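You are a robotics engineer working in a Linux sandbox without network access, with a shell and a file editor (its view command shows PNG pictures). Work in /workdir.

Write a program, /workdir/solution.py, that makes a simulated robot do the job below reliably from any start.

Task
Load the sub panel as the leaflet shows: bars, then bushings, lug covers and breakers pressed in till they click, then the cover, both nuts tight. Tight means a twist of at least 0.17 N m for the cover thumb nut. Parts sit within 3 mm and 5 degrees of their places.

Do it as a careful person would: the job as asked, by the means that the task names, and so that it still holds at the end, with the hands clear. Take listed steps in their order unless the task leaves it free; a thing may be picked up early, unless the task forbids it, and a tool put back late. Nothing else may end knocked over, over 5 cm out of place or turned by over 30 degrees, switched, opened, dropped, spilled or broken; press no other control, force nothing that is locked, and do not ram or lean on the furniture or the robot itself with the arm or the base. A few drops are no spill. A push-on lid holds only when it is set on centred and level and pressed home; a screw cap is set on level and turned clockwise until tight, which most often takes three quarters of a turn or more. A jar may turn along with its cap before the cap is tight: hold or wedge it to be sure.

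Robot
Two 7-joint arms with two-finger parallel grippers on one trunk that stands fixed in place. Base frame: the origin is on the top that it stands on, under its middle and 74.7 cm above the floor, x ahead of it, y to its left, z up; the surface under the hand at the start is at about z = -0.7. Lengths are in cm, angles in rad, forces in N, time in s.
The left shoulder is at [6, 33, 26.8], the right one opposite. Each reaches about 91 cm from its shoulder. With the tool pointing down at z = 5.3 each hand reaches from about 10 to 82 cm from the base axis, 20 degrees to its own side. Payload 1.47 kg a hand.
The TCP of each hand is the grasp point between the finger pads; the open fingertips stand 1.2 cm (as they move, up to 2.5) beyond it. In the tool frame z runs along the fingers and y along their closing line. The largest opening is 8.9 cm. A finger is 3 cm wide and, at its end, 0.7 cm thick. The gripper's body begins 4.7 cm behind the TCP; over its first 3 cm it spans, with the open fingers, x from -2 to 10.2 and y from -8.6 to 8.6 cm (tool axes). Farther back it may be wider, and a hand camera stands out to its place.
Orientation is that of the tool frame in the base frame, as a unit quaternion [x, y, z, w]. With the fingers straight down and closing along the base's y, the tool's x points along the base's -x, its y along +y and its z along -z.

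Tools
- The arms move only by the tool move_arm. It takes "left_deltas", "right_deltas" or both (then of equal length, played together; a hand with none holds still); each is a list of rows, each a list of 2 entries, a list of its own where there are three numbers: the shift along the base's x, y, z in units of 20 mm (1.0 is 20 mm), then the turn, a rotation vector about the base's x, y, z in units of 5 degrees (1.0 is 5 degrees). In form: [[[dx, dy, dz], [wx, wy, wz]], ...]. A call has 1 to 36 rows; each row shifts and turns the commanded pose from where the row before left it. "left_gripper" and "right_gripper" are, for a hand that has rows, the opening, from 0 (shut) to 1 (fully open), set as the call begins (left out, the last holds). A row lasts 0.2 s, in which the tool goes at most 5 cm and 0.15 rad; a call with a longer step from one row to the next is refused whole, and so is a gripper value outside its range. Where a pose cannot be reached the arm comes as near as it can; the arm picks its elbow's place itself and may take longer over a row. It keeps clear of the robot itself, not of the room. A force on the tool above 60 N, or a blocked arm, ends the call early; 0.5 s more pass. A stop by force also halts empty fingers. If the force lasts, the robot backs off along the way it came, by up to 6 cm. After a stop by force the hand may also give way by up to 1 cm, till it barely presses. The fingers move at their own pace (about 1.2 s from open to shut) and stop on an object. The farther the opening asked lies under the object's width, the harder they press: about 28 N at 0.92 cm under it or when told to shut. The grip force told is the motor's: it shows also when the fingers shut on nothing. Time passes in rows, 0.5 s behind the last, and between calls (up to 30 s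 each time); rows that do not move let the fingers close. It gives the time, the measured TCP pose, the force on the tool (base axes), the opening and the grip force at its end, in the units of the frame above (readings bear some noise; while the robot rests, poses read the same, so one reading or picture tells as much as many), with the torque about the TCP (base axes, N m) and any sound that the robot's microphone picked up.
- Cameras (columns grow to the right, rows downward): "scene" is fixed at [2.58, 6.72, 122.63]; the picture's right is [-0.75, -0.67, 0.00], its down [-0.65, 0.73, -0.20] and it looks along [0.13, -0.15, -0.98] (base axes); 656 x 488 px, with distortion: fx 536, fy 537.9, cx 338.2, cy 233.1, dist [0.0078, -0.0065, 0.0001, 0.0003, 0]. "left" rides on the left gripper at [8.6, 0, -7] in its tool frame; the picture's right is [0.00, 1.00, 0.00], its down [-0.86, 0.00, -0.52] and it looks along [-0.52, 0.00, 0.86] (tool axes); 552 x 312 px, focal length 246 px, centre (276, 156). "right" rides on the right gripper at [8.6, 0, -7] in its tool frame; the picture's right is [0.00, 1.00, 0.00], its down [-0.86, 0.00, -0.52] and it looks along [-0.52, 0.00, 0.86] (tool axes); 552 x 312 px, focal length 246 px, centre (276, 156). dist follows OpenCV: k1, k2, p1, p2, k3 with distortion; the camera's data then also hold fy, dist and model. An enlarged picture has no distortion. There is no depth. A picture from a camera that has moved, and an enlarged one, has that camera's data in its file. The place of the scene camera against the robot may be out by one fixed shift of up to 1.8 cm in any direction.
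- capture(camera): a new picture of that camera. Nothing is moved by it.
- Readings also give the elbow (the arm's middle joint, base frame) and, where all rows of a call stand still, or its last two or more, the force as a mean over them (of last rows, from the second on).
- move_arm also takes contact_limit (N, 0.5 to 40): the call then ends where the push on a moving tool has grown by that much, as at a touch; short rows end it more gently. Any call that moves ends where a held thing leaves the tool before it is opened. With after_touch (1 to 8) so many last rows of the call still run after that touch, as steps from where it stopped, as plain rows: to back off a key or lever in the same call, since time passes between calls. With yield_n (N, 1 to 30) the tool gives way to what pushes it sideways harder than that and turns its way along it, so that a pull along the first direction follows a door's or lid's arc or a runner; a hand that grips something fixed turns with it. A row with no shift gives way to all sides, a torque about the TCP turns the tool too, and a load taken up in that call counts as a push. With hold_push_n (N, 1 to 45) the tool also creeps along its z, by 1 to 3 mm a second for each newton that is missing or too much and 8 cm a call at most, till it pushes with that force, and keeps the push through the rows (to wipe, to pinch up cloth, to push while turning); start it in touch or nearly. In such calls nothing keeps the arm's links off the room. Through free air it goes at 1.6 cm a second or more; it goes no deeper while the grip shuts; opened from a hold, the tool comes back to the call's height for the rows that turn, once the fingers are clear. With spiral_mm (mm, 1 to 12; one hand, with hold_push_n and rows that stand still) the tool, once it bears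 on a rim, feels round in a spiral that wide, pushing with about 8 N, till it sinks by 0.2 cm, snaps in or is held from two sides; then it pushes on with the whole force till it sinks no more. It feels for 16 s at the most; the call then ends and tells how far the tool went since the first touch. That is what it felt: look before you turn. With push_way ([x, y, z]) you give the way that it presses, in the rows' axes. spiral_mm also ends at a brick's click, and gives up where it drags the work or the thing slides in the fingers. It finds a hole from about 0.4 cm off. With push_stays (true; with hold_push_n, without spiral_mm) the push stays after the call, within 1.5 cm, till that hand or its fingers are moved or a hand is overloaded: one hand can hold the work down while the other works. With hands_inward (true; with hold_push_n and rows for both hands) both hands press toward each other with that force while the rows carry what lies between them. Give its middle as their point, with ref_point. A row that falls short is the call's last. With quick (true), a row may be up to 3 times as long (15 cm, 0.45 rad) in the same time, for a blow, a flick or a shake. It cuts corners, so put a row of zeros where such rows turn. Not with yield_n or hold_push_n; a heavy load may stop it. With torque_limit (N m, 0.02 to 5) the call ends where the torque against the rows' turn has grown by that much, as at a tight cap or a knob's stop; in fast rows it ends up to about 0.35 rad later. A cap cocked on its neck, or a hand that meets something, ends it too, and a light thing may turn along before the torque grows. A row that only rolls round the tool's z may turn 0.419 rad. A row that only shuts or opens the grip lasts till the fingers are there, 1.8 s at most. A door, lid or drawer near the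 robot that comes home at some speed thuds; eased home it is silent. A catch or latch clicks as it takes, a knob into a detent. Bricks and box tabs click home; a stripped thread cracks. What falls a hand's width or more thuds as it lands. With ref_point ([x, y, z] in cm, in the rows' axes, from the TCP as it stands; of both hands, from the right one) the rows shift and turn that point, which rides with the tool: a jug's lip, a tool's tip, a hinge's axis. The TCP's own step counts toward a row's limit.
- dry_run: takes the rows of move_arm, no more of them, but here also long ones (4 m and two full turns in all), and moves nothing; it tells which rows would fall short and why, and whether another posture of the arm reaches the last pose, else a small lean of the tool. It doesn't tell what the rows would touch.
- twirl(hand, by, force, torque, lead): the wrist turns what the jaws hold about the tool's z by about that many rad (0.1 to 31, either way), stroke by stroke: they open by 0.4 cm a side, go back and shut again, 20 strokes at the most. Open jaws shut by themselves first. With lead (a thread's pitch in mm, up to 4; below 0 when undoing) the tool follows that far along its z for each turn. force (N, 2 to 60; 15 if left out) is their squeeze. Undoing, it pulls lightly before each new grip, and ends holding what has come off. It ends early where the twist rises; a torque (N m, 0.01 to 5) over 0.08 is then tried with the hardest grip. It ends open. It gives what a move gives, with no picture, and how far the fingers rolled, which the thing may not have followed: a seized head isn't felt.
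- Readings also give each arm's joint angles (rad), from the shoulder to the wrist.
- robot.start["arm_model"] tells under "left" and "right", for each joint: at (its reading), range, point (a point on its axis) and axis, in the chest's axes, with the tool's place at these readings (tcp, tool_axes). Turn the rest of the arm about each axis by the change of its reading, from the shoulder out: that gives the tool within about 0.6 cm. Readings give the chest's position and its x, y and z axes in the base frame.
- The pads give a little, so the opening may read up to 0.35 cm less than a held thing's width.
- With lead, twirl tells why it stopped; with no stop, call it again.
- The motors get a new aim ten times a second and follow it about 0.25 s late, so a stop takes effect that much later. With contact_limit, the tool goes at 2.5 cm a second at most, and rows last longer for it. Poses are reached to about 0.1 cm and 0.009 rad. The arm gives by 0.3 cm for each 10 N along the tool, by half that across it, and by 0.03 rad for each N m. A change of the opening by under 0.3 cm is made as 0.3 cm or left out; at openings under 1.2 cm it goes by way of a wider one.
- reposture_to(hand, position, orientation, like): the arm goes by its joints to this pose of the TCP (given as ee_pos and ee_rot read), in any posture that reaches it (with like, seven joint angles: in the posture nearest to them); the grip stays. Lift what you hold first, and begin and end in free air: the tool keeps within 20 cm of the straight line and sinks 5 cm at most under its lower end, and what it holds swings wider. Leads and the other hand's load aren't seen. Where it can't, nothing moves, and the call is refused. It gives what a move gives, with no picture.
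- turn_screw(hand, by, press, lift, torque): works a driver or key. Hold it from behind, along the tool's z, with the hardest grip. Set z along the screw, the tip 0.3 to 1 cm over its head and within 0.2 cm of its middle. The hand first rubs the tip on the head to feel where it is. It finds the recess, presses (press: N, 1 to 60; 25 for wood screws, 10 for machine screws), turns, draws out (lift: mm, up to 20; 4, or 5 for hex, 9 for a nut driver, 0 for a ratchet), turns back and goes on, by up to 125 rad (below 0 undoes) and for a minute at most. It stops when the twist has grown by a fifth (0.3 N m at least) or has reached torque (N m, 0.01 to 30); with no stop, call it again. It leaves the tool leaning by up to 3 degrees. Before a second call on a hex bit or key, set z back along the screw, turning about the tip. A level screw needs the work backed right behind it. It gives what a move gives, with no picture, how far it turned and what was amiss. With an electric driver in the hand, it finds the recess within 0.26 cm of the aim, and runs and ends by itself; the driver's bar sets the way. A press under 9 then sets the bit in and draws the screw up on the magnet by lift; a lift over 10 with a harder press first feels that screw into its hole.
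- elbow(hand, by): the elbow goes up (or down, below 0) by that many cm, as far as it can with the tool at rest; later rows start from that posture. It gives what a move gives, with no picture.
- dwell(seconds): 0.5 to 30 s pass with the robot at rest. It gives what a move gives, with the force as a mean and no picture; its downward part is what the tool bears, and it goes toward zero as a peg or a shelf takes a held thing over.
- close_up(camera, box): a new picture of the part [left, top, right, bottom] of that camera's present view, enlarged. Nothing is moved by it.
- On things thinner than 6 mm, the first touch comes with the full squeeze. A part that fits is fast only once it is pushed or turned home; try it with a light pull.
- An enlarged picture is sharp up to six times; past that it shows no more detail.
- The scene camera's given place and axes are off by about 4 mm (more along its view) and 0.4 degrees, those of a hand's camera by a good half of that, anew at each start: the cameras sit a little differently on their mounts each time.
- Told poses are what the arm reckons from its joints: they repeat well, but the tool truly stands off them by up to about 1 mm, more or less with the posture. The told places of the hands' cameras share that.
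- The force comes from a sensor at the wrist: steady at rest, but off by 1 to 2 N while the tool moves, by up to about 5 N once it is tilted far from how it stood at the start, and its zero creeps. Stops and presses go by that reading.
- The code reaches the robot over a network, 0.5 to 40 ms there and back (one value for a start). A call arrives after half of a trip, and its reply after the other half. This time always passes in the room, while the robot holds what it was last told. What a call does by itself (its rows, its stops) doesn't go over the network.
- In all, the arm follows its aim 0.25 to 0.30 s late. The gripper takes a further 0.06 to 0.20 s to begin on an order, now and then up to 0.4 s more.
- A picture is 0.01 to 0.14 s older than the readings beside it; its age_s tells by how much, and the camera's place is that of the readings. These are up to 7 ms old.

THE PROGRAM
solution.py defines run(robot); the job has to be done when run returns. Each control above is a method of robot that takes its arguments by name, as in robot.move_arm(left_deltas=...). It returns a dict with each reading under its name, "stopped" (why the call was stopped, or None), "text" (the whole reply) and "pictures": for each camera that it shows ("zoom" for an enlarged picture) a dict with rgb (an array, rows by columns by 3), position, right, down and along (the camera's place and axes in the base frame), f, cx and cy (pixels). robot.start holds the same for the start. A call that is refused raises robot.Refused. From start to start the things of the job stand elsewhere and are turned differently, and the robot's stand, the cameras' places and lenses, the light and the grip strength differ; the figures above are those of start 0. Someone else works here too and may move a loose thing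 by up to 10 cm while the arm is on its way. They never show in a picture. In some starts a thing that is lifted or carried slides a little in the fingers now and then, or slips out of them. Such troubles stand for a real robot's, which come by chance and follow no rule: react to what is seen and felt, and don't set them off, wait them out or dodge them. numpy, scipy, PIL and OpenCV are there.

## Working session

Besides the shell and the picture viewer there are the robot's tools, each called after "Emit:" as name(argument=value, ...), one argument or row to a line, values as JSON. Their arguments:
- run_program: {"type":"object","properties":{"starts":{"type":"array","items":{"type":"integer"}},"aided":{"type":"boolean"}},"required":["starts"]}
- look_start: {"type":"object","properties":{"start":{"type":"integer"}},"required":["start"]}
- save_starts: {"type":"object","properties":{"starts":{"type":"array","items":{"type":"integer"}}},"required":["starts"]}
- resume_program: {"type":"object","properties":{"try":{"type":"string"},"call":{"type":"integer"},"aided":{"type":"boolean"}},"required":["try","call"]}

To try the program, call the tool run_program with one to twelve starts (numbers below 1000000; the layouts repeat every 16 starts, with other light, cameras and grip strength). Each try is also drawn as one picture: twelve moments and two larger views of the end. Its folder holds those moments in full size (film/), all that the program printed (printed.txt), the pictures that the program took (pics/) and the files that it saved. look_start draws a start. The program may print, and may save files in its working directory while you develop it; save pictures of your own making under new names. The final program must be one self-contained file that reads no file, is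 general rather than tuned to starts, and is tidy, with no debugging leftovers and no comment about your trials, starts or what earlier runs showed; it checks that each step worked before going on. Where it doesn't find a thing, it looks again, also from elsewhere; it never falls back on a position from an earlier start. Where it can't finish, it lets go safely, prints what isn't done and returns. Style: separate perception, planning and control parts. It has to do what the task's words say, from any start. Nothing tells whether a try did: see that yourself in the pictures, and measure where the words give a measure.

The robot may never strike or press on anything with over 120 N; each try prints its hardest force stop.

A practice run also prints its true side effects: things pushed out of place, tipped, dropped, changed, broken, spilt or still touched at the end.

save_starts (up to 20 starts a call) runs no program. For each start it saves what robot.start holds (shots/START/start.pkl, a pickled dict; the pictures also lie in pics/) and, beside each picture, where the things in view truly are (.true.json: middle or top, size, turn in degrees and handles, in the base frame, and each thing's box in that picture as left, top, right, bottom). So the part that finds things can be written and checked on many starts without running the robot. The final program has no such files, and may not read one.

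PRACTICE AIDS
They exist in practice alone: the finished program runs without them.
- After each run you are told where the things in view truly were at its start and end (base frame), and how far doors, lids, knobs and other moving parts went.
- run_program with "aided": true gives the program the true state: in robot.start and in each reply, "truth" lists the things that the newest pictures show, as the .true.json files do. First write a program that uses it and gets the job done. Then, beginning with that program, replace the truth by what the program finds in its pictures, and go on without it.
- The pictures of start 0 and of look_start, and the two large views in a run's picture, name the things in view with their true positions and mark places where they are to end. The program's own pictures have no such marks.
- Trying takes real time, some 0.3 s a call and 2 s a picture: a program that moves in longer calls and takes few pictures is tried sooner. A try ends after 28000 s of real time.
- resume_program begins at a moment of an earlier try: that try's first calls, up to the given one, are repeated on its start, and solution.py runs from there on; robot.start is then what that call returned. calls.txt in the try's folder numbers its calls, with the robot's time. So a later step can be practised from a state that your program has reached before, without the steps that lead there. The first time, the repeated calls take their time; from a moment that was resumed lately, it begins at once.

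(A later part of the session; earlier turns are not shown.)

```bash
cd /workdir; cat src/c2_table.py src/d_motion.py
```

```text
# =============================================================================
# Perception: what lies where on the table
# =============================================================================

class TableMap:
    """Level slices through the room, carved out wherever a view sees bare table behind."""

    def __init__(self, views, table, area, cell):
        self.views, self.table, self.area, self.cell = views, table, area, cell
        self.low = area.poses[0, :2, 3] - area.halves[0, :2]
        self.size = tuple(np.ceil(2 * area.halves[0, :2] / cell).astype(int))
        self.slices = {}

    def places(self, height):
        """The middles of all cells at a height over the table: (rows, columns, 3)."""
        x, y = np.meshgrid(*[self.low[k] + self.cell * np.arange(self.size[k]) for k in (0, 1)])
        return np.dstack([x, y, np.full_like(x, self.table + height)])

    def slice(self, height):
        """1 where something may be at that height over the table, 0 where nothing is."""
        height = round(height, 1)
        if height not in self.slices:
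            filled = np.ones(self.size[::-1], np.float32)
            for view in self.views:
                lens = np.diag([view.focal, view.focal, 1.0])
                lens[:2, 2] = view.centre
                grid = np.diag([self.cell, self.cell, 0.0])
                grid[:, 2] = np.append(self.low, self.table + height) - view.eye
                mapping = lens @ view.camera[:3, :3].T @ grid
                seen = cv2.warpPerspective(view.clutter, mapping, self.size, borderValue=1,
                                           flags=cv2.INTER_LINEAR | cv2.WARP_INVERSE_MAP)
                depth = (mapping[2, 0] * np.arange(self.size[0]) + mapping[2, 2]
                         + mapping[2, 1] * np.arange(self.size[1])[:, None])
                np.minimum(filled, seen, out=filled, where=depth > 0)
            self.slices[height] = filled
        return self.slices[height]

    def matches(self, shape, height, known=Shape(), count=1):
        """Scores and poses at which the shape's cut at a height suits the map, the best first.

        Cells that the known things take up speak neither for nor against it.
        """
        filled = self.slice(height).copy()
        filled[known.distance(self.places(height), 1) < 0.2] = 0.4
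        section = shape.cut(height - 0.1)
        radius = length(shape.skin(1.0)[:, :2]).max()
        cells = int(radius / self.cell) + 6
        x, y = np.meshgrid(*[self.cell * np.arange(-cells, cells + 1)] * 2)
        points = np.dstack([x, y, np.full_like(x, height)])
        best, yaws, first = np.full_like(filled, -1), np.zeros_like(filled), None
        for yaw in np.linspace(0, 360, 4 * int(0.7 * radius / self.cell + 1), endpoint=False):
            away = section.at(turn("z", yaw)).distance(points) / self.cell
            inside, ring = away < -0.5, (away > 1) & (away < 4)
            if first is None:
                first = inside
            elif (first != inside).sum() < 3:
                break
            kernel = np.float32(inside / inside.sum() - ring / ring.sum())
            scores = cv2.filter2D(filled, -1, kernel, borderType=cv2.BORDER_REPLICATE)
            yaws[scores > best] = yaw
            best = np.maximum(best, scores)
        found = []
        for _ in range(count):
            _, score, _, cell = cv2.minMaxLoc(best)
            place = self.low + self.cell * np.array(cell)
            found.append((score, shift(*place, self.table) @ turn("z", yaws[cell[::-1]])))
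            cv2.circle(best, cell, int(0.6 * radius / self.cell) + 2, -1, -1)
        return found

    def boxes(self, mask, heights):
        """An upright box round each patch of a mask, the largest first."""
        contours, _ = cv2.findContours(np.uint8(mask), cv2.RETR_EXTERNAL, cv2.CHAIN_APPROX_SIMPLE)
        found = []
        for contour in sorted(contours, key=cv2.contourArea, reverse=True):
            middle, size, yaw = cv2.minAreaRect(contour)
            place = shift(*self.low + self.cell * np.array(middle), self.table) @ turn("z", yaw)
            found.append(box(*(np.array(size) + 1) * self.cell / 2, heights).at(place))
        return union(found)

    def table_top(self):
        """A tall box over the table's top."""
        return self.boxes(ndimage.binary_opening(self.slice(0) < 0.3, iterations=3), 500)[0]

    def unexplained(self, known, top):
        """Low boxes round whatever is neither bare table nor a known thing."""
        places = self.places(0.8)
        unknown = ((self.slice(0.8) > 0.5) & (known.distance(places, 2) > 0.6)
                   & (top.distance(places) < -3) & (self.area.distance(places) < -3))
        return self.boxes(ndimage.binary_opening(unknown), (0, 1.4))


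def showing(views, point, count, beyond=10):
    """The views that show a point most sharply, or miss it by few pixels."""
    return sorted((v for v in views if v.frames(v.project(point), -beyond)
                   and (point - v.eye) @ v.camera[:3, 2] > 0), key=lambda v: -v.scale(point))[:count]


def find_panel(chart):
    """The panel's pose: first from its rim, then which way round from its insides."""
    _, pose = chart.matches(box(15.25, 8.75, (0, RIM)), RIM)[0]
    views = showing(chart.views, pose[:3, 3], 12, 40)
    found = []
    for way in (0, 180):
        guess = search(PANEL, pose @ turn("z", way), views, (1.2, 1.2, 1.2, 0, 0, 0.06),
                       blur=0.6, spacing=1.5)
        found.append(fit(PANEL, guess, views, (1, 1, 1, 0, 0, 0.1), reach=0.6, spacing=1.0))
    pose, support = max(found, key=lambda f: f[1])
    if support < 0.25:
        raise Trouble("the panel does not show")
    return pose


def find_leaflet(chart, known):
    """The room that the leaflet takes up, from the line that it stands on."""
    score, pose = chart.matches(box((0, 10), 21.0, (0, 1)), 0.5, known)[0]
    found = [fit(LEAFLET_FACE, pose @ way, chart.views, (2, 2, 0, 0, 0, 0.1), reach=1.5, spacing=1.0)
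             for way in (SAME, shift(x=10) @ turn("z", 180))]
    pose, support = max(found, key=lambda f: f[1])
    return LEAFLET.at(pose) if support > 0.25 else Shape()


def find_cover(chart, known):
    """The cover lies on a wooden rest, and may slope."""
    plate = box(15.3, 8.8, (0, 2))
    found = []
    for _, pose in chart.matches(plate, 1.6, known, 2):
        views = showing(chart.views, pose[:3, 3], 10, 250)
        pose = search(COVER.shape, raised(pose, 1.3), views, (1.5, 1.5, 1, 0.1, 0.1, 0.06),
                      blur=0.6, spacing=1.0)
        found.append(fit(COVER.shape, pose, views, (1, 1, 1, 0.1, 0.1, 0.1), reach=0.8, spacing=0.6))
    pose, support = max(found, key=lambda f: f[1])
    return pose if support > 0.35 else None


def paint_match(kind, pose, views, blockers):
    """From 0 to 1, how well the part's colours show where they should."""
    matches = []
    for k, paint in enumerate(kind.paints):
        solid, rest = kind.shape[k].at(pose), kind.shape[np.arange(len(kind.shape.poses)) != k]
        inset = min(0.2, 0.9 * solid.halves.min())
        points = solid.grown(-inset).skin(max(0.3, solid.halves.max() / 4))
        if k == 0:
            points = points[points[:, 2] > points[:, 2].max() - 0.2] + (0, 0, inset)
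        shown = [(v, points[v.sees(points, blockers + rest.at(pose))]) for v in views]
        scores = [v.likeness(seen, paint) for v, seen in shown if len(seen)]
        matches.append(np.concatenate(scores).mean() if scores else 0.3)
    return float(np.mean(matches))


def leeway_of(kind, pose):
    """How far a fit may move a lying part; only one that lies flat is sure to stay level."""
    if kind is COVER or np.abs(pose[2, :3]).max() < 0.9995:
        return np.array([1, 1, 0.5, 0.1, 0.1, 0.3])
    return np.array([1, 1, 0.1, 0, 0, 0.3])


def judge(kind, pose, views, blockers, trust=0.0):
    """Fit a lying part near a pose, and tell which of its lookalike poses it is in.

    Trust speaks for the given one. Gives the pose, and from 0 to 1 how well its edges
    and its colours show.
    """
    leeway = leeway_of(kind, pose)
    pose, _ = fit(kind.shape, pose, views, leeway, blockers, 0.6)
    fits = [fit(kind.shape, twin, views, leeway, blockers, 0.25) for twin in kind.lookalikes(pose)]
    evidence = [edge_evidence(kind.shape, p[None], views, blockers, 0.03, 0.2) for p, _ in fits]
    colours = [paint_match(kind, p, views, blockers) for p, _ in fits]
    doubt = 4 / max(v.scale(pose[:3, 3]) for v in views)
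    best = np.argmax([(e - 0.08).sum() / max(e.size for e in evidence) + c + doubt * kind.is_usual(p)
                      + trust * (e is evidence[0]) for e, c, (p, _) in zip(evidence, colours, fits)])
    return *fits[best], colours[best]


def sightings(chart, kinds, known):
    """Likely poses for parts of these kinds, which are all of one size: (score, kind, pose)."""
    found = []
    for attitude in kinds[0].rests:
        lying = kinds[0].lying(attitude)
        body = kinds[0].shape[0].at(lying)
        height = body.skin(0.5)[:, 2].max()
        if body.rounds[0] and abs(attitude[2, 2]) < 0.5:
            height *= 0.7
        for outline, spot in chart.matches(kinds[0].shape.at(lying), height, known, len(kinds) + 3):
            if outline < 0.35:
                break
            pose = spot @ lying
            views, blockers = showing(chart.views, pose[:3, 3], 7), known.near(pose[:3, 3], 12)
            for kind in dict.fromkeys(kinds):
                if max(paint_match(kind, p, views[:4], blockers) for p in kind.lookalikes(pose)[:2]) > 0.2:
                    fitted, edges, colours = judge(kind, pose, views, blockers)
                    if edges > 0.3 and colours > 0.3:
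                        found.append((outline + edges + colours + 0.3 * kind.is_usual(fitted),
                                      kind, fitted))
    return sorted(found, key=lambda f: -f[0])


def find_parts(chart, kinds, known):
    """Poses on the table for as many of the listed kinds as show: a list of (kind, pose)."""
    placed = []
    for size in sorted({kind.size for kind in kinds}, reverse=True):
        wanted = [kind for kind in kinds if kind.size == size]
        for score, kind, pose in sightings(chart, wanted, known):
            body = kind.shape[0].at(pose).grown(-0.4).skin(1.0)
            if kind in wanted and score > 1.9 and known.distance(body).min() > -0.1:
                wanted.remove(kind)
                placed.append((kind, pose))
                known = known + kind.shape.at(pose)
    return placed


def recognise(kind, pose, view, blockers):
    """The kind and pose of the part that should lie close to a pose."""
    guess = search(kind.shape, pose, [view], (1.5, 1.5, 0, 0, 0, 2 / length(kind.corners).max()),
                   blockers, 0.2, 0.3)
    trust = 0.1 if pose[2, 2] > 0.9 else 1
    stayed, strayed = (judge(kind, p, [view], blockers, trust) for p in (pose, guess))
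    seen, edges, _ = strayed if sum(strayed[1:]) > sum(stayed[1:]) + 0.1 else stayed
    colours = {rival: paint_match(rival, seen, [view], blockers) - 0.2 * (rival is not kind)
               for rival in KINDS if rival.size == kind.size}
    if edges < 0.4 or edges + max(colours.values()) < 0.65:
        raise Lost(f"the {kind.name} is not where it was")
    return max(colours, key=colours.get), kind.nearest_spin(seen, pose)


def pinpoint(kind, pose, views, blockers):
    """The exact pose of a lying part; it takes more than one view to tell its height."""
    leeway = np.append((1, 1, len(views) > 1), leeway_of(kind, pose)[3:] / 3)
    return kind.nearest_spin(fit(kind.shape, pose, views, leeway, blockers, 0.25, 0.2)[0], pose)


def shows_at(kind, pose, view, blockers):
    """Whether the view shows a part at that pose."""
    seen, support = fit(kind.shape, pose, [view], (0.1, 0.1, 0.02, 0, 0, 0), blockers, 0.25, 0.2)
    return support > 0.3 and length(gap(pose, seen)) < 0.25


def find_in_hand(kind, pose, view, blockers):
    """The pose of a held part, which may have slid and turned between the pads, and its support.

    One view tells little of depth and pitch, so the fits are kept close to their guesses.
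    """
    slew = 0.03 * (kind.folds in (1, 2))
    droop = 0.3 if kind is COVER else slew
    pivot = view.tool @ shift(z=1.2)
    shape = kind.shape.at(inverse(pivot) @ pose)
    guesses = [search(shape, pivot, [view], (x, y, z, droop, pitch, slew), blockers, 0.08, 0.2, view.tool)
               for x, y, z, pitch in ((0, 0, 0, 0), (0.1, 0.1, 1.0, 0), (0.8, 0.1, 1.0, 0.3))]
    fits = [fit(shape, guess, [view], (0.008, 0.008, 0.008, slew, 0.003 * (kind is COVER), slew), blockers,
                0.15, 0.15, view.tool) for guess in guesses]
    seen, support = fits[np.argmax(np.subtract([support for _, support in fits], (0, 0.12, 0.2)))]
    return seen @ inverse(pivot) @ pose, support


# =============================================================================
# Planning: the arms' postures and paths
# =============================================================================

SWEEP = np.array([1, 1, 1, 1, 0.6, 1, 0.4])     # how much each joint's motion counts


class Chain:
    """Kinematics and outline of one arm; every method takes stacks of postures."""

    def __init__(self, start, name):
        model = start["arm_model"][name]
        chest = shift(*start["chest position"])
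        chest[:3, :3] = np.transpose(start["chest axes"])
        self.points = moved(chest, np.array(model["point"], float))
        self.axes = np.array(model["axis"]) @ chest[:3, :3].T
        self.axes /= length(self.axes)[:, None]
        self.limits = np.array(model["range"], float)
        self.shoulder = self.points[0].copy()
        self.side = np.sign(self.shoulder[1])
        tool = shift(*model["tcp"])
        tool[:3, :3] = Rotation.from_matrix(np.transpose(model["tool_axes"])).as_matrix()
        undo = self.frames(-np.array([model["at"]]), reverse=True)[0]
        self.straight_tool = undo[7] @ chest @ tool
        self.points = np.array([moved(undo[k], self.points[k:k + 1])[0] for k in range(7)])
        self.axes = np.array([undo[k, :3, :3] @ self.axes[k] for k in range(7)])
        self._fill_with_balls()

    def _fill_with_balls(self):
        balls = []
        for link, a, b, radius in LINKS:
            for share in np.linspace(0, 1, int(length(np.subtract(b, a)) / 3.5) + 2):
                centre = np.add(a, share * np.subtract(b, a)) * (1, -self.side, 1)
                balls.append((link, *(centre + self.shoulder), radius))
        hand = ([(0, y, z, 4.0) for y in (-2, 2) for z in (-7.5, -12.5)]
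                + [(0, y, -6, 2.2) for y in (-6.5, 6.5)] + [(0, y, -1, 2.6) for y in (-4, 0, 4)]
                + [(-4.5, 0, -9.8, 2.6), (9.2, 0, -8.2, 2.2), (5.5, 0, -10.2, 1.6)])
        for *centre, radius in hand:
            balls.append((7, *moved(self.straight_tool, np.array([centre]))[0], radius))
        balls = np.array(balls)
        self.links, self.centres, self.radii = balls[:, 0].astype(int), balls[:, 1:4], balls[:, 4]
        a, b = self.links[:, None], self.links[None, :]
        self.pairs = np.nonzero(((a <= 1) & (b >= 4)) | ((a <= 3) & (b >= 6))
                                | ((a == 2) & (b == 5)) | ((a == 4) & (b == 7)))
        self.spacings = (self.radii[:, None] + self.radii + 1.8 * ((a <= 2) & (b < 7)))[self.pairs]

    def frames(self, postures, reverse=False):
        """How each link has moved from its place in the straight arm: (n, 8, 4, 4)."""
        frames = np.tile(np.eye(4), (len(postures), 8, 1, 1))
        for k, (axis, point) in enumerate(zip(self.axes, self.points)):
            cross = np.cross(np.eye(3), axis)
            angle = postures[:, k, None, None]
            step = frames[:, 7].copy()
            step[:, :3, :3] += np.sin(angle) * cross + (1 - np.cos(angle)) * (cross @ cross)
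            step[:, :3, 3] = point - step[:, :3, :3] @ point
            if reverse:
                step = frames[:, k] @ step @ inverse(frames[:, k])
            frames[:, k + 1] = step @ frames[:, k] if reverse else frames[:, k] @ step
        return frames

    def tool(self, postures):
        return self.frames(postures)[:, 7] @ self.straight_tool

    def jacobian(self, frames):
        """Tool motion for each joint, with 20 cm counted like one radian."""
        axes = np.einsum("nkij,kj->nki", frames[:, :7, :3, :3], self.axes)
        points = np.einsum("nkij,kj->nki", frames[:, :7, :3, :3], self.points)
        tcp = (frames[:, 7] @ self.straight_tool)[:, None, :3, 3]
        arms = tcp - points - frames[:, :7, :3, 3]
        return np.concatenate([np.cross(axes, arms) / 20, axes], 2).transpose(0, 2, 1)

    def follow(self, postures, poses, steps=5, frozen=()):
        """The postures that least joint motion leads to, and whether they reach the poses."""
        postures = postures.copy()
        for step in range(steps + 1):
            frames = self.frames(postures)
            error = gap(frames[:, 7] @ self.straight_tool, poses) / (20, 20, 20, 1, 1, 1)
            if step == steps:
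                break
            jacobian = self.jacobian(frames)
            jacobian[:, :, list(frozen)] = 0
            damping = (1e-4 + 0.05 * (error ** 2).sum(1))[:, None, None] * np.eye(6)
            back = jacobian.transpose(0, 2, 1)
            change = back @ np.linalg.solve(jacobian @ back + damping, error[..., None])
            postures += change[..., 0]
        return postures, length(error) < 2e-3

    def postures_for(self, poses):
        """Postures that reach the poses, and the number of the pose that each reaches."""
        swings = np.array([0, -0.5, 0.5, -1.0, 1.0, -1.6, 0, -0.9, 0.9])
        flips = np.array([0, 0, 0, 0, 0, 0, 1, 1, 1])
        owner = np.repeat(np.arange(len(poses)), len(swings))
        swings, flips = np.tile(swings, len(poses)), np.tile(flips, len(poses))
        wrist = poses[owner, :3, 3] - 25 * poses[owner, :3, 2] - self.shoulder
        reach = np.clip(length(wrist), 20, 62)
        seeds = np.zeros((len(owner), 7))
        seeds[:, 0] = -self.side * np.arctan2(wrist[:, 1], wrist[:, 0]) - swings
        seeds[:, 1] = np.interp(reach, (20, 40, 62), (-0.6, 0.1, 1.0))
        seeds[:, 2] = swings
        seeds[:, 3] = np.interp(reach, (20, 40, 62), (2.6, 1.9, 0.8))
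        seeds[:, 4] = np.pi * flips
        seeds[:, 5] = np.where(flips, -0.6, 1.0)
        wanted = np.swapaxes(self.tool(seeds)[:, :3, :3], 1, 2) @ poses[owner, :3, :3]
        seeds[:, 6] = -self.side * np.arctan2(wanted[:, 1, 0] - wanted[:, 0, 1],
                                              wanted[:, 0, 0] + wanted[:, 1, 1])
        postures, good = self.follow(seeds, poses[owner], 14, frozen=[2])
        postures[:, ::2] = (postures[:, ::2] + np.pi) % (2 * np.pi) - np.pi
        good &= self.slack(postures) > 0.08
        return postures[good], owner[good]

    def slack(self, postures):
        """How far the postures stay from the nearest joint stop."""
        return np.minimum(postures - self.limits[:, 0], self.limits[:, 1] - postures).min(-1)

    def balls(self, postures):
        frames = self.frames(postures)[:, self.links]
        return np.einsum("nkij,kj->nki", frames[..., :3, :3], self.centres) + frames[..., :3, 3]

    def self_clearance(self, balls):
        a, b = self.pairs
        balls = balls.astype(np.float32)
        return (length(balls[:, a] - balls[:, b]) - self.spacings).min(1)

    def awkwardness(self, postures):
        """Low for postures far from the stops, with the elbow up and the tool nimble."""
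        frames = self.frames(postures)
        elbow = moved(frames[:, 3], self.points[3:4])[:, 0] - self.shoulder
        jacobian = self.jacobian(frames)
        nimble = np.sqrt(np.abs(np.linalg.eigvalsh(jacobian @ jacobian.transpose(0, 2, 1))[:, 0]))
        return (12 * np.maximum(0, 0.5 - self.slack(postures)) + 0.1 * (30 - elbow[:, 2])
                + 20 * np.maximum(0, 0.3 - nimble) + 0.3 * np.abs(postures[:, 2])
                + 0.2 * np.abs(postures[:, 4]))


class Space:
    """The room as one arm meets it: things to keep clear of, and the other arm."""

    def __init__(self, chain, obstacles, other_balls, other_radii):
        self.chain, self.obstacles = chain, obstacles
        self.other_balls, self.other_radii = other_balls.astype(np.float32), other_radii

    def _from_other_arm(self, points, radii):
        flat = points.reshape(-1, 3).astype(np.float32)
        square = ((flat ** 2).sum(1)[:, None] + (self.other_balls ** 2).sum(1)
                  - 2 * flat @ self.other_balls.T)
        apart = (np.sqrt(np.maximum(square, 0)) - self.other_radii).min(1)
        return (apart.reshape(points.shape[:2]) - radii).min(1)

    def link_clearance(self, postures):
        """Room round the arm's links; the hand counts only against the robot itself."""
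        chain = self.chain
        balls = chain.balls(postures)
        links = (chain.links >= 2) & (chain.links < 7)
        room = (self.obstacles.distance(balls[:, links], 12) - chain.radii[links]).min(1)
        return np.minimum.reduce([room, chain.self_clearance(balls) + 1.0,
                                  self._from_other_arm(balls, chain.radii) - 1.5])

    def clearance(self, postures, cargo):
        """Room round the whole arm; cargo holds points of hand and load, in the tool frame."""
        points = moved(self.chain.tool(postures), cargo)
        own = self.chain.balls(postures)[:, self.chain.links <= 4]
        tips = points[:, ::7]
        apart = length(tips[:, :, None] - own[:, None]) - self.chain.radii[self.chain.links <= 4]
        return np.minimum.reduce([self.link_clearance(postures), apart.min((1, 2)),
                                  self.obstacles.distance(points, 4).min(1),
                                  self._from_other_arm(points, 0.0) - 1.5])

    def tracks(self, paths, near=None):
        """Ways to lead the tool along paths of poses (n, steps, 4, 4), the best first.

        Each is (cost, number of the path, postures along it).
        """
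        postures, owner = self.chain.postures_for(paths[:, -1])
        if not len(owner):
            return []
        track = [postures]
        good = np.ones(len(owner), bool)
        for step in range(paths.shape[1] - 2, -1, -1):
            postures, reached = self.chain.follow(postures, paths[owner, step])
            good &= reached & (self.chain.slack(postures) > 0.08)
            track.insert(0, postures)
        track, owner = np.stack(track, 1)[good], owner[good]
        if not len(owner):
            return []
        flat = track.reshape(-1, 7)
        room = self.link_clearance(flat).reshape(len(owner), -1).min(1)
        cost = (self.chain.awkwardness(flat).reshape(len(owner), -1).max(1)
                + 0.6 * np.maximum(0, 4.5 - room))
        if near is not None:
            cost += 0.3 * length(track[:, 0] - near)
        return [(cost[k], owner[k], track[k]) for k in np.argsort(cost) if room[k] > 1.0]

    def _stepping_stones(self, start, goal, cargo, margin, scatter):
        between = start + np.linspace(0, 1, 5)[:, None] * (goal - start)
        stones = []
        for height in (5, 12, 22):
            poses = shift(z=height) @ self.chain.tool(between)
            postures, reached = self.chain.follow(between, poses, 10)
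            stones.append(postures[reached])
        for bend in (0.9, 1.5):
            aloft = between * (1, 0, 0, 0, 1, 1, 1) + (0, 0, 0, bend, 0, 0, 0)
            stones += [aloft[::2], aloft[::4] * (0, 1, 1, 1, 1, 1, 1)]
        stones = np.concatenate(stones + [between])
        extra = stones[RANDOM.integers(len(stones), size=120)] + RANDOM.normal(0, scatter, (120, 7))
        stones = np.concatenate([stones, extra])
        stones = stones[self.chain.slack(stones) > 0.08]
        return stones[self.clearance(stones, cargo) > margin][:70]

    def route(self, start, goal, cargo, margin=2.5):
        """Postures to pass on a clear way from start to goal, the goal included."""
        ends = self.clearance(np.array([start, goal]), cargo)

        def is_clear(a, b):
            count = int(np.abs(b - a).max() / 0.05) + 2
            line = a + np.linspace(0, 1, count)[:, None] * (b - a)
            tcp = self.chain.tool(np.concatenate([line, [start, goal]]))[:, :3, 3]
            need = np.minimum(margin, np.min([ends[k] - 0.3 + 0.1 * length(tcp[:-2] - tcp[k - 2])
                                              for k in (0, 1)], axis=0))
            return bool((self.clearance(line, cargo) > need).all())

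        if is_clear(start, goal):
            return [goal]
        for scatter in (0.3, 0.6, 0.9):
            nodes = [start, goal, *self._stepping_stones(start, goal, cargo, margin, scatter)]
            queue, done, checks = [(0.0, 0.0, [0])], set(), 0
            while queue and checks < 250:
                _, spent, path = heapq.heappop(queue)
                if path[-1] in done:
                    continue
                checks += 1
                if len(path) > 1 and not is_clear(nodes[path[-2]], nodes[path[-1]]):
                    continue
                if path[-1] == 1:
                    return [nodes[k] for k in path[1:]]
                done.add(path[-1])
                for k in set(range(len(nodes))) - done:
                    cost = spent + 0.3 + length(nodes[k] - nodes[path[-1]])
                    guess = cost + 1.5 * length(nodes[k] - goal) + 0.3 * (k != 1)
                    heapq.heappush(queue, (guess, cost, path + [k]))
        raise NoWay("no clear way for the arm")


def looking(eye, target, rolls=range(0, 360, 30)):
    """Tool poses whose camera stands at the eye and looks at the target."""
    along = np.subtract(target, eye) / length(np.subtract(target, eye))
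    right = np.cross((1, 0, 0), along)
    camera = shift(*eye)
    camera[:3, :3] = np.transpose([right, np.cross(along, right), along * length(right)])
    camera[:3, :3] /= length(right)
    return np.array([camera @ turn("z", roll) @ inverse(CAMERA) for roll in rolls])
```

```bash
cd /workdir; cat src/e_grasp.py
```

```text
# =============================================================================
# Planning: grips, and moves of parts
# =============================================================================

RISE = 9.0      # a hand comes straight down on a part, and lifts it, by this much
STROKE = 90     # degrees by which a nut is turned with each new grip
UP = np.array([0.0, 0.0, 1.0])
STEEPEST = np.cos(np.radians(61))


@dataclass(frozen=True)
class Berth:
    """How much room is left round a grip, and how marginal a grip may be."""

    play: float     # how much wider than the part the fingers open
    margin: float   # how far they keep from all else
    fall: float     # how far above the table they may have to let go


WIDE, USUAL, SNUG = Berth(1.0, 0.8, 0), Berth(1.0, 0.3, 0), Berth(0.4, 0.1, 0.7)


@dataclass(frozen=True, eq=False)
class Grip:
    tool: np.ndarray    # in the part's frame
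    width: float
    cost: float
    settle: float = 0.0  # how much farther the fingertips feel for the ground before they shut

    def opening(self, berth):
        return round(min(OPEN, self.width + berth.play), 1)

    def lowest(self, poses):
        """The height of the gripper's lowest point, with the part at each of the poses."""
        return moved(poses @ self.tool, gripper_corners(self.width))[..., 2].min(-1)


@dataclass
class Reach:
    """A way for a hand to come down on a part that is, or is to be, at a pose."""

    cost: float
    pose: np.ndarray
    posture: np.ndarray     # with the tool raised
    opening: float


@dataclass
class Move:
    """One hand takes a part and brings it to its seat, or to a better place on the table."""

    part: Part
    hand: object
    grip: Grip
    take: Reach
    leave: Reach
    seats: bool
    onward: float = 0.0     # the cost of the moves that have to follow

    @property
    def cost(self):
        way = length((self.take.posture - self.leave.posture) * SWEEP)
        return self.grip.cost + self.take.cost + self.leave.cost + way + self.onward


def by_cost(options):
    return sorted(options, key=lambda option: option.cost)


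@lru_cache(maxsize=None)
def gripper_corners(width):
    points = np.concatenate([gripper_points(width, 3.0), gripper_points(min(OPEN, width + 1), 3.0)])
    return points[ConvexHull(points).vertices]


def edge_grip(lean, roll, cost, settle=0.0):
    """A grip on the cover from the inner side of a knob to the edge beside it.

    The pads press at unequal heights, which makes up for the weight of the far side.
    """
    knob, edge = np.array([0, KNOB_Y - 1.08, 2.5]), np.array([0, 9.0, 0])
    _, across, up = turn("x", -lean)[:3, :3].T
    width = (edge - knob) @ across
    tips = knob + across * width / 2 - up * (2.15 - 0.7 * settle) / up[2]
    tool = shift(*tips) @ turn("x", 180 - lean) @ turn("z", roll) @ shift(z=-fingertip(width))
    return Grip(tool, round(width, 2), cost, settle)


@lru_cache(maxsize=None)
def seating_grips(kind):
    width = 2 * kind.faces[0].halves[0, 1]
    grips = [Grip(shift(x, y, z) @ turn("y", 180 + lean) @ turn("z", roll) @ shift(z=-fingertip(width)),
                  width, abs(x) + 1.5 * abs(y) + abs(lean) / 10)
             for x, y, z in kind.holds for lean in kind.leans
             for roll in ((0, 180) if kind.folds in (1, 2) else (0,))]
    if kind is COVER:
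        grips += [edge_grip(lean, roll, cost, settle) for roll in (0, 180)
                  for lean, cost, settle in ((11, 0, 0), (7, 3, 0), (4, 10, 0.6))]
    return grips


# The shut fingertips set down on the origin.
TOUCHES = [Grip(turn("x", 180 + lean) @ shift(0, -0.6 * np.sign(lean), -fingertip(0)), 0, abs(lean) / 8)
           for lean in (0, -8, 8, -15, 15)]


def face_grips(kind, face, facing, step):
    """Grips on a face from one direction that give the pads enough to hold."""
    frame, half, is_round = next(face.solids())
    width, spans = 2 * half[1], (0.4 if is_round else half[0], half[2])
    x, z = (a.ravel() for a in np.meshgrid(*[stations(h + 0.1, 0.15) for h in spans]))
    patch = moved(inverse(facing), np.stack([x, 0 * x, z], 1))
    for aside in spread(6.299, step):
        under = patch[np.abs(patch[:, 0] - aside) < 1.5]
        for depth in (0.7, 0.85, 1.0, 1.2, 1.45, 1.8, 2.3, 3.0) if len(under) else ():
            tip = under[:, 2].min() + depth
            held = under[under[:, 2] < tip]
            area = 4 * np.prod(spans) * len(held) / len(patch)
            lever = length((moved(frame @ facing, held).mean(0) - kind.middle[:3, 3]) @ frame[:3, [0, 2]])
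            if area > 0.35 + 0.15 * lever and depth < np.ptp(under[:, 2]) + 0.8:
                cost = (3 + 0.8 * lever) / min(area, 5) + 0.1 * abs(aside - held[:, 0].mean())
                yield Grip(frame @ facing @ shift(aside, 0, tip - fingertip(width)), width, cost)


@lru_cache(maxsize=None)
def carrying_grips(kind):
    """For each way of turning the tool against the part, its grips, the firmest first."""
    if kind is COVER:
        return [[grip] for grip in seating_grips(kind)]
    fineness = 1 + (kind.folds not in (1, 2))
    ways = [by_cost(face_grips(kind, face, turn("y", pitch), 0.7 / fineness))
            for face in kind.faces for pitch in np.arange(0, 360, 15 / fineness)]
    return [[replace(grip, tool=grip.tool @ turn("z", roll)) for grip in grips]
            for grips in ways if grips for roll in (0, 180)]


def points_down(tools, slant=0.6):
    """Whether each tool points down enough, with its closing line level enough."""
    return (tools[..., 2, 2] < -STEEPEST) & (np.abs(tools[..., 2, 1]) < slant)


def spares_part(kind, grip, pose):
    """Whether the fingers come down clear of the part, and shut on nothing but the face to hold."""
    tool, shape = pose @ grip.tool, kind.shape.at(pose)
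    descent = np.array([backed_off(tool, height) for height in np.arange(0, 6, 0.5)])
    return (shape.distance(moved(tool, fingers_shape(grip.width + 0.4).skin(0.4)), 1).min() > 0.15
            and shape.distance(moved(descent, fingers_shape(grip.width + 1.0).skin(0.6)), 1).min() > 0.3)


def backed_off(tools, height):
    """The tool poses raised by a height, in such a way that a part stays between the pads."""
    tools, ways = tools.copy(), UP - tools[..., :3, 1] * tools[..., 2:3, 1]
    tools[..., :3, 3] += height * ways / ways[..., 2:]
    return tools


def cargo_points(opening, load=Shape()):
    """Points all over a hand and what it holds, in the tool's frame."""
    points = gripper_points(round(opening, 1))[::3]
    return np.concatenate([points, load.skin(1.5)]) if len(load.poses) else points


class Planner:
    """Chooses hands, grips and postures; the idle arm is taken to be parked."""

    def __init__(self, hands, scene):
        self.hands, self.scene, self.parked = hands, scene, {}
        self.spurned = []   # poses of the tool at which something went wrong
        self.slippery = []  # grips out of which a part has slipped
        for hand in hands:
            poses = np.array([shift(8, 66 * hand.chain.side, 36) @ turn("z", roll) @ turn("y", 180)
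                              for roll in range(0, 360, 45)])
            postures, _ = hand.chain.postures_for(poses)
            self.parked[hand] = postures[np.argmin(hand.chain.awkwardness(postures))]

    def space(self, hand, but=None, in_transit=False):
        """In transit the other arm is where it is, and the table may bear things not yet seen."""
        other = next(h for h in self.hands if h is not hand)
        posture = other.posture if in_transit else self.parked[other]
        return Space(hand.chain, self.scene.room(but, 4.5 * in_transit),
                     other.chain.balls(posture[None])[0], other.chain.radii)

    def viewpoint(self, hand, eye, target):
        """A posture from which the hand's camera looks at the target, or None."""
        space = self.space(hand)
        for _, _, track in space.tracks(looking(eye, target)[:, None], hand.posture):
            if abs(track[0, 0]) < 2.4 and space.clearance(track, cargo_points(OPEN))[0] > 2.5:
                return track[0]
        return None

    def elbow_room(self, part, tools, opening, margin):
        """How far the gripper stays from all but the part, at each of the tool poses."""
        near = (self.scene.obstacles(part) + KEEP_OUT).near(tools[:, :3, 3].mean(0), 22)
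        room = near.distance(moved(tools, cargo_points(opening)), 1.5).min(1)
        for height, spacing in ((0, 0.35 if margin < 0.3 else 0.7), (2.5, 0.8), (5, 0.8)):
            clear = room > margin
            if clear.any():
                points = moved(backed_off(tools[clear], height), gripper_points(opening, spacing))
                room[clear] = np.minimum(room[clear], near.distance(points, 1.5).min(1))
        return room

    def reaches(self, hand, part, grip, poses, berth):
        """The hand's best way to each of the part's poses that it can reach with the grip."""
        tools, opening = poses @ grip.tool, grip.opening(berth)
        usable = np.flatnonzero(points_down(tools) & (length(tools[:, :3, 3] - hand.chain.shoulder) < 88))
        if len(usable):
            usable = usable[grip.lowest(poses[usable]) > self.scene.ground(part.kind, poses[0]) + 0.25]
        if len(usable):
            room = self.elbow_room(part, tools[usable], opening, berth.margin)
            usable, room = usable[room > berth.margin], room[room > berth.margin]
        if not len(usable):
            return []
        paths = np.stack([backed_off(tools[usable], h) for h in (RISE, RISE / 2, 0)], 1)
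        best = {}
        for cost, k, track in self.space(hand, part).tracks(paths):
            failures = sum(length(gap(tool, paths[k, -1]) * (1, 1, 1, 4, 4, 4)) < 1.5
                           for tool in self.spurned)
            if k not in best and failures < 2:
                cost += 2 / (room[k] + 0.15) + 5 * (abs(paths[k, -1, 2, 1]) + failures)
                cost += 2 * sum(other.width == grip.width for other in self.slippery)
                best[k] = Reach(cost, poses[usable[k]], track[0], opening)
        return by_cost(best.values())

    def placings(self, part, seat):
        """For each hand and grip, the best way into the seat that leaves it in the camera's sight."""
        goals = self.scene.panel @ raised(seat.pose, seat.proud) @ part.kind.spins
        case, found = CASE.at(self.scene.panel), []
        for hand, grip in itertools.product(self.hands, seating_grips(part.kind)):
            in_sight = [not case.hides((goal @ grip.tool @ CAMERA)[:3, 3], goal[None, :3, 3] + 0.5 * UP)[0]
                        for goal in goals]
            leaves = self.reaches(hand, part, grip, goals[in_sight], USUAL if seat.thread else SNUG)
            if seat.thread:
                sweep = STROKE / 2 + 10
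                leaves = [a for a in leaves if abs(a.posture[6]) < 1.9 and sweep // 5 <= sum(
                    abs(heading(inverse(a.pose) @ b.pose)) < sweep for b in leaves)]
            found += [(hand, grip, leave) for leave in leaves[:1]]
        return found

    def free_spots(self, part, hands):
        """Open places on the table that the hands all reach, the handiest first."""
        scene = self.scene
        x, y = np.meshgrid(np.arange(12, 66, 2.0), np.arange(-70, 71, 2.0))
        spots = np.stack([x.ravel(), y.ravel(), np.full(x.size, scene.table)], 1)
        near = scene.obstacles(part) + COLUMNS + box(15.25, 8.75, (0, RIM)).at(scene.panel)
        size = length(part.kind.corners[:, :2]).max()
        room, headroom = (near.distance(spots + (0, 0, z), 25) for z in (1, 10))
        stretch = np.max([np.abs(length((spots - h.chain.shoulder)[:, :2]) - 42) for h in hands], 0)
        cost = (0.6 * np.maximum(0, size + 7 - room) + 0.3 * np.maximum(0, 12 - headroom)
                + 0.3 * np.maximum(0, stretch - 12) + 0.02 * length(spots - part.middle)
                + 0.03 * length(spots - scene.panel[:3, 3]))
        cost[(room < size + 1.5) | (stretch > 28) | (scene.top.distance(spots) > -12)] = np.inf
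        for _ in range(8):
            if np.isfinite(cost.min()):
                spot = spots[np.argmin(cost)]
                cost[length(spots - spot) < 7] = np.inf
                yield shift(*spot)

    def takings(self, hand, part, pose, lying, berth):
        """Grips with which the hand can lift the part from a pose, and put it down as it is to lie."""
        poses, ground, found = pose @ part.kind.spins, self.scene.ground(part.kind, pose), []
        for grips in carrying_grips(part.kind):
            usable = poses[points_down(poses @ grips[0].tool) & points_down(lying @ grips[0].tool, 0.1)]
            if len(usable) and self.space(hand, part).tracks((usable[::len(usable) // 9 + 1] @ grips[0].tool)[:, None]):
                grips = [g for g in grips if g.lowest(lying) > 0.3 - berth.fall
                         and g.lowest(usable).max() > ground + 0.25]
                options = ((grip, take) for grip in grips[:3] + grips[3::len(grips) // 9 + 1]
                           for take in self.reaches(hand, part, grip, usable, berth)[:1]
                           if spares_part(part.kind, grip, take.pose))
                found += itertools.islice(options, 1)
        return sorted(found, key=lambda f: f[0].cost + f[1].cost)[:4]

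    def stagings(self, hand, part, pose, lying, partners, berth):
        """Moves of the part from a pose to open places that the partners reach too, best first."""
        takings = self.takings(hand, part, pose, lying, berth)
        for spot in self.free_spots(part, {hand, *partners}) if takings else ():
            goals = np.array([spot @ turn("z", a) @ lying for a in range(0, 360, 30)])
            moves = by_cost(
                Move(part, hand, grip, take, leave, False) for grip, take in takings for leave in
                self.reaches(hand, part, grip, raised(goals, max(0, 0.6 - grip.lowest(lying)) * bool(berth.fall)), WIDE))
            while moves:
                yield moves[0]
                moves = [m for m in moves if length(gap(moves[0].leave.pose, m.leave.pose)[3:]) > 1.2]

    def with_onward_costs(self, moves, placings, stops):
        """Those of the moves from which the seat can be reached with so many more stops."""
        for move in moves:
            pose = self.scene.settled(move.part.kind, move.leave.pose)
            for onward in by_cost(self.first_moves(move.part, pose, placings, stops))[:1]:
                yield replace(move, onward=onward.cost)

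    def first_moves(self, part, pose, placings, stops, berth=USUAL):
        """The first moves on ways from a pose to the seat, with so many stops on the table."""
        kind, seaters = part.kind, {hand for hand, _, _ in placings}
        if not stops:
            return [Move(part, hand, grip, take, leave, True) for hand, grip, leave in placings
                    if pose[2, 2] > 0.8
                    for take in self.reaches(hand, part, grip, pose @ kind.spins, berth)[:1]]
        for attitude in sorted(kind.attitudes, key=lambda a: (-round(a[2, 2]), -a[2, :3] @ pose[2, :3])):
            if attitude[2, 2] < max(pose[2, 2], 2 - stops) - 0.6:
                break
            moves = []
            for hand in self.hands:
                options = self.stagings(hand, part, pose, kind.lying(attitude),
                                        () if hand in seaters or stops > 1 else seaters, berth)
                options = itertools.islice(options, 24 if stops == 1 else 8)
                useful = options if stops > 2 else self.with_onward_costs(options, placings, stops - 1)
                moves += itertools.islice(useful, 3)
            if moves:
                return moves
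        return []

    def move(self, parts, seat):
        """The next move toward the seat, for whichever of the parts gets there most easily."""
        placings = self.placings(parts[0], seat)
        if not placings:
            raise Stuck(f"no hand reaches the seat of the {seat.kind.name}")
        for berth, stops in itertools.product((USUAL, SNUG), range(4)):
            moves = [m for part in parts for m in self.first_moves(part, part.pose, placings, stops, berth)]
            if moves:
                return by_cost(moves)[0]
        raise Stuck(f"no hand can get hold of the {seat.kind.name}")

    def touches(self, part):
        """Moves that set a hand's shut fingertips on top of the part, the best first."""
        top = shift(*part.middle[:2], moved(part.pose, part.kind.corners)[:, 2].max())
        poses = np.array([top @ turn("z", heading(self.scene.panel) + a) for a in range(0, 360, 10)])
        moves = [Move(part, hand, grip, reach, reach, False) for hand in self.hands for grip in TOUCHES
                 for reach in self.reaches(hand, part, grip, poses, Berth(0.4, 0.2, 0))]
        return sorted(moves, key=lambda m: m.cost + length(m.take.posture - m.hand.posture))
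```

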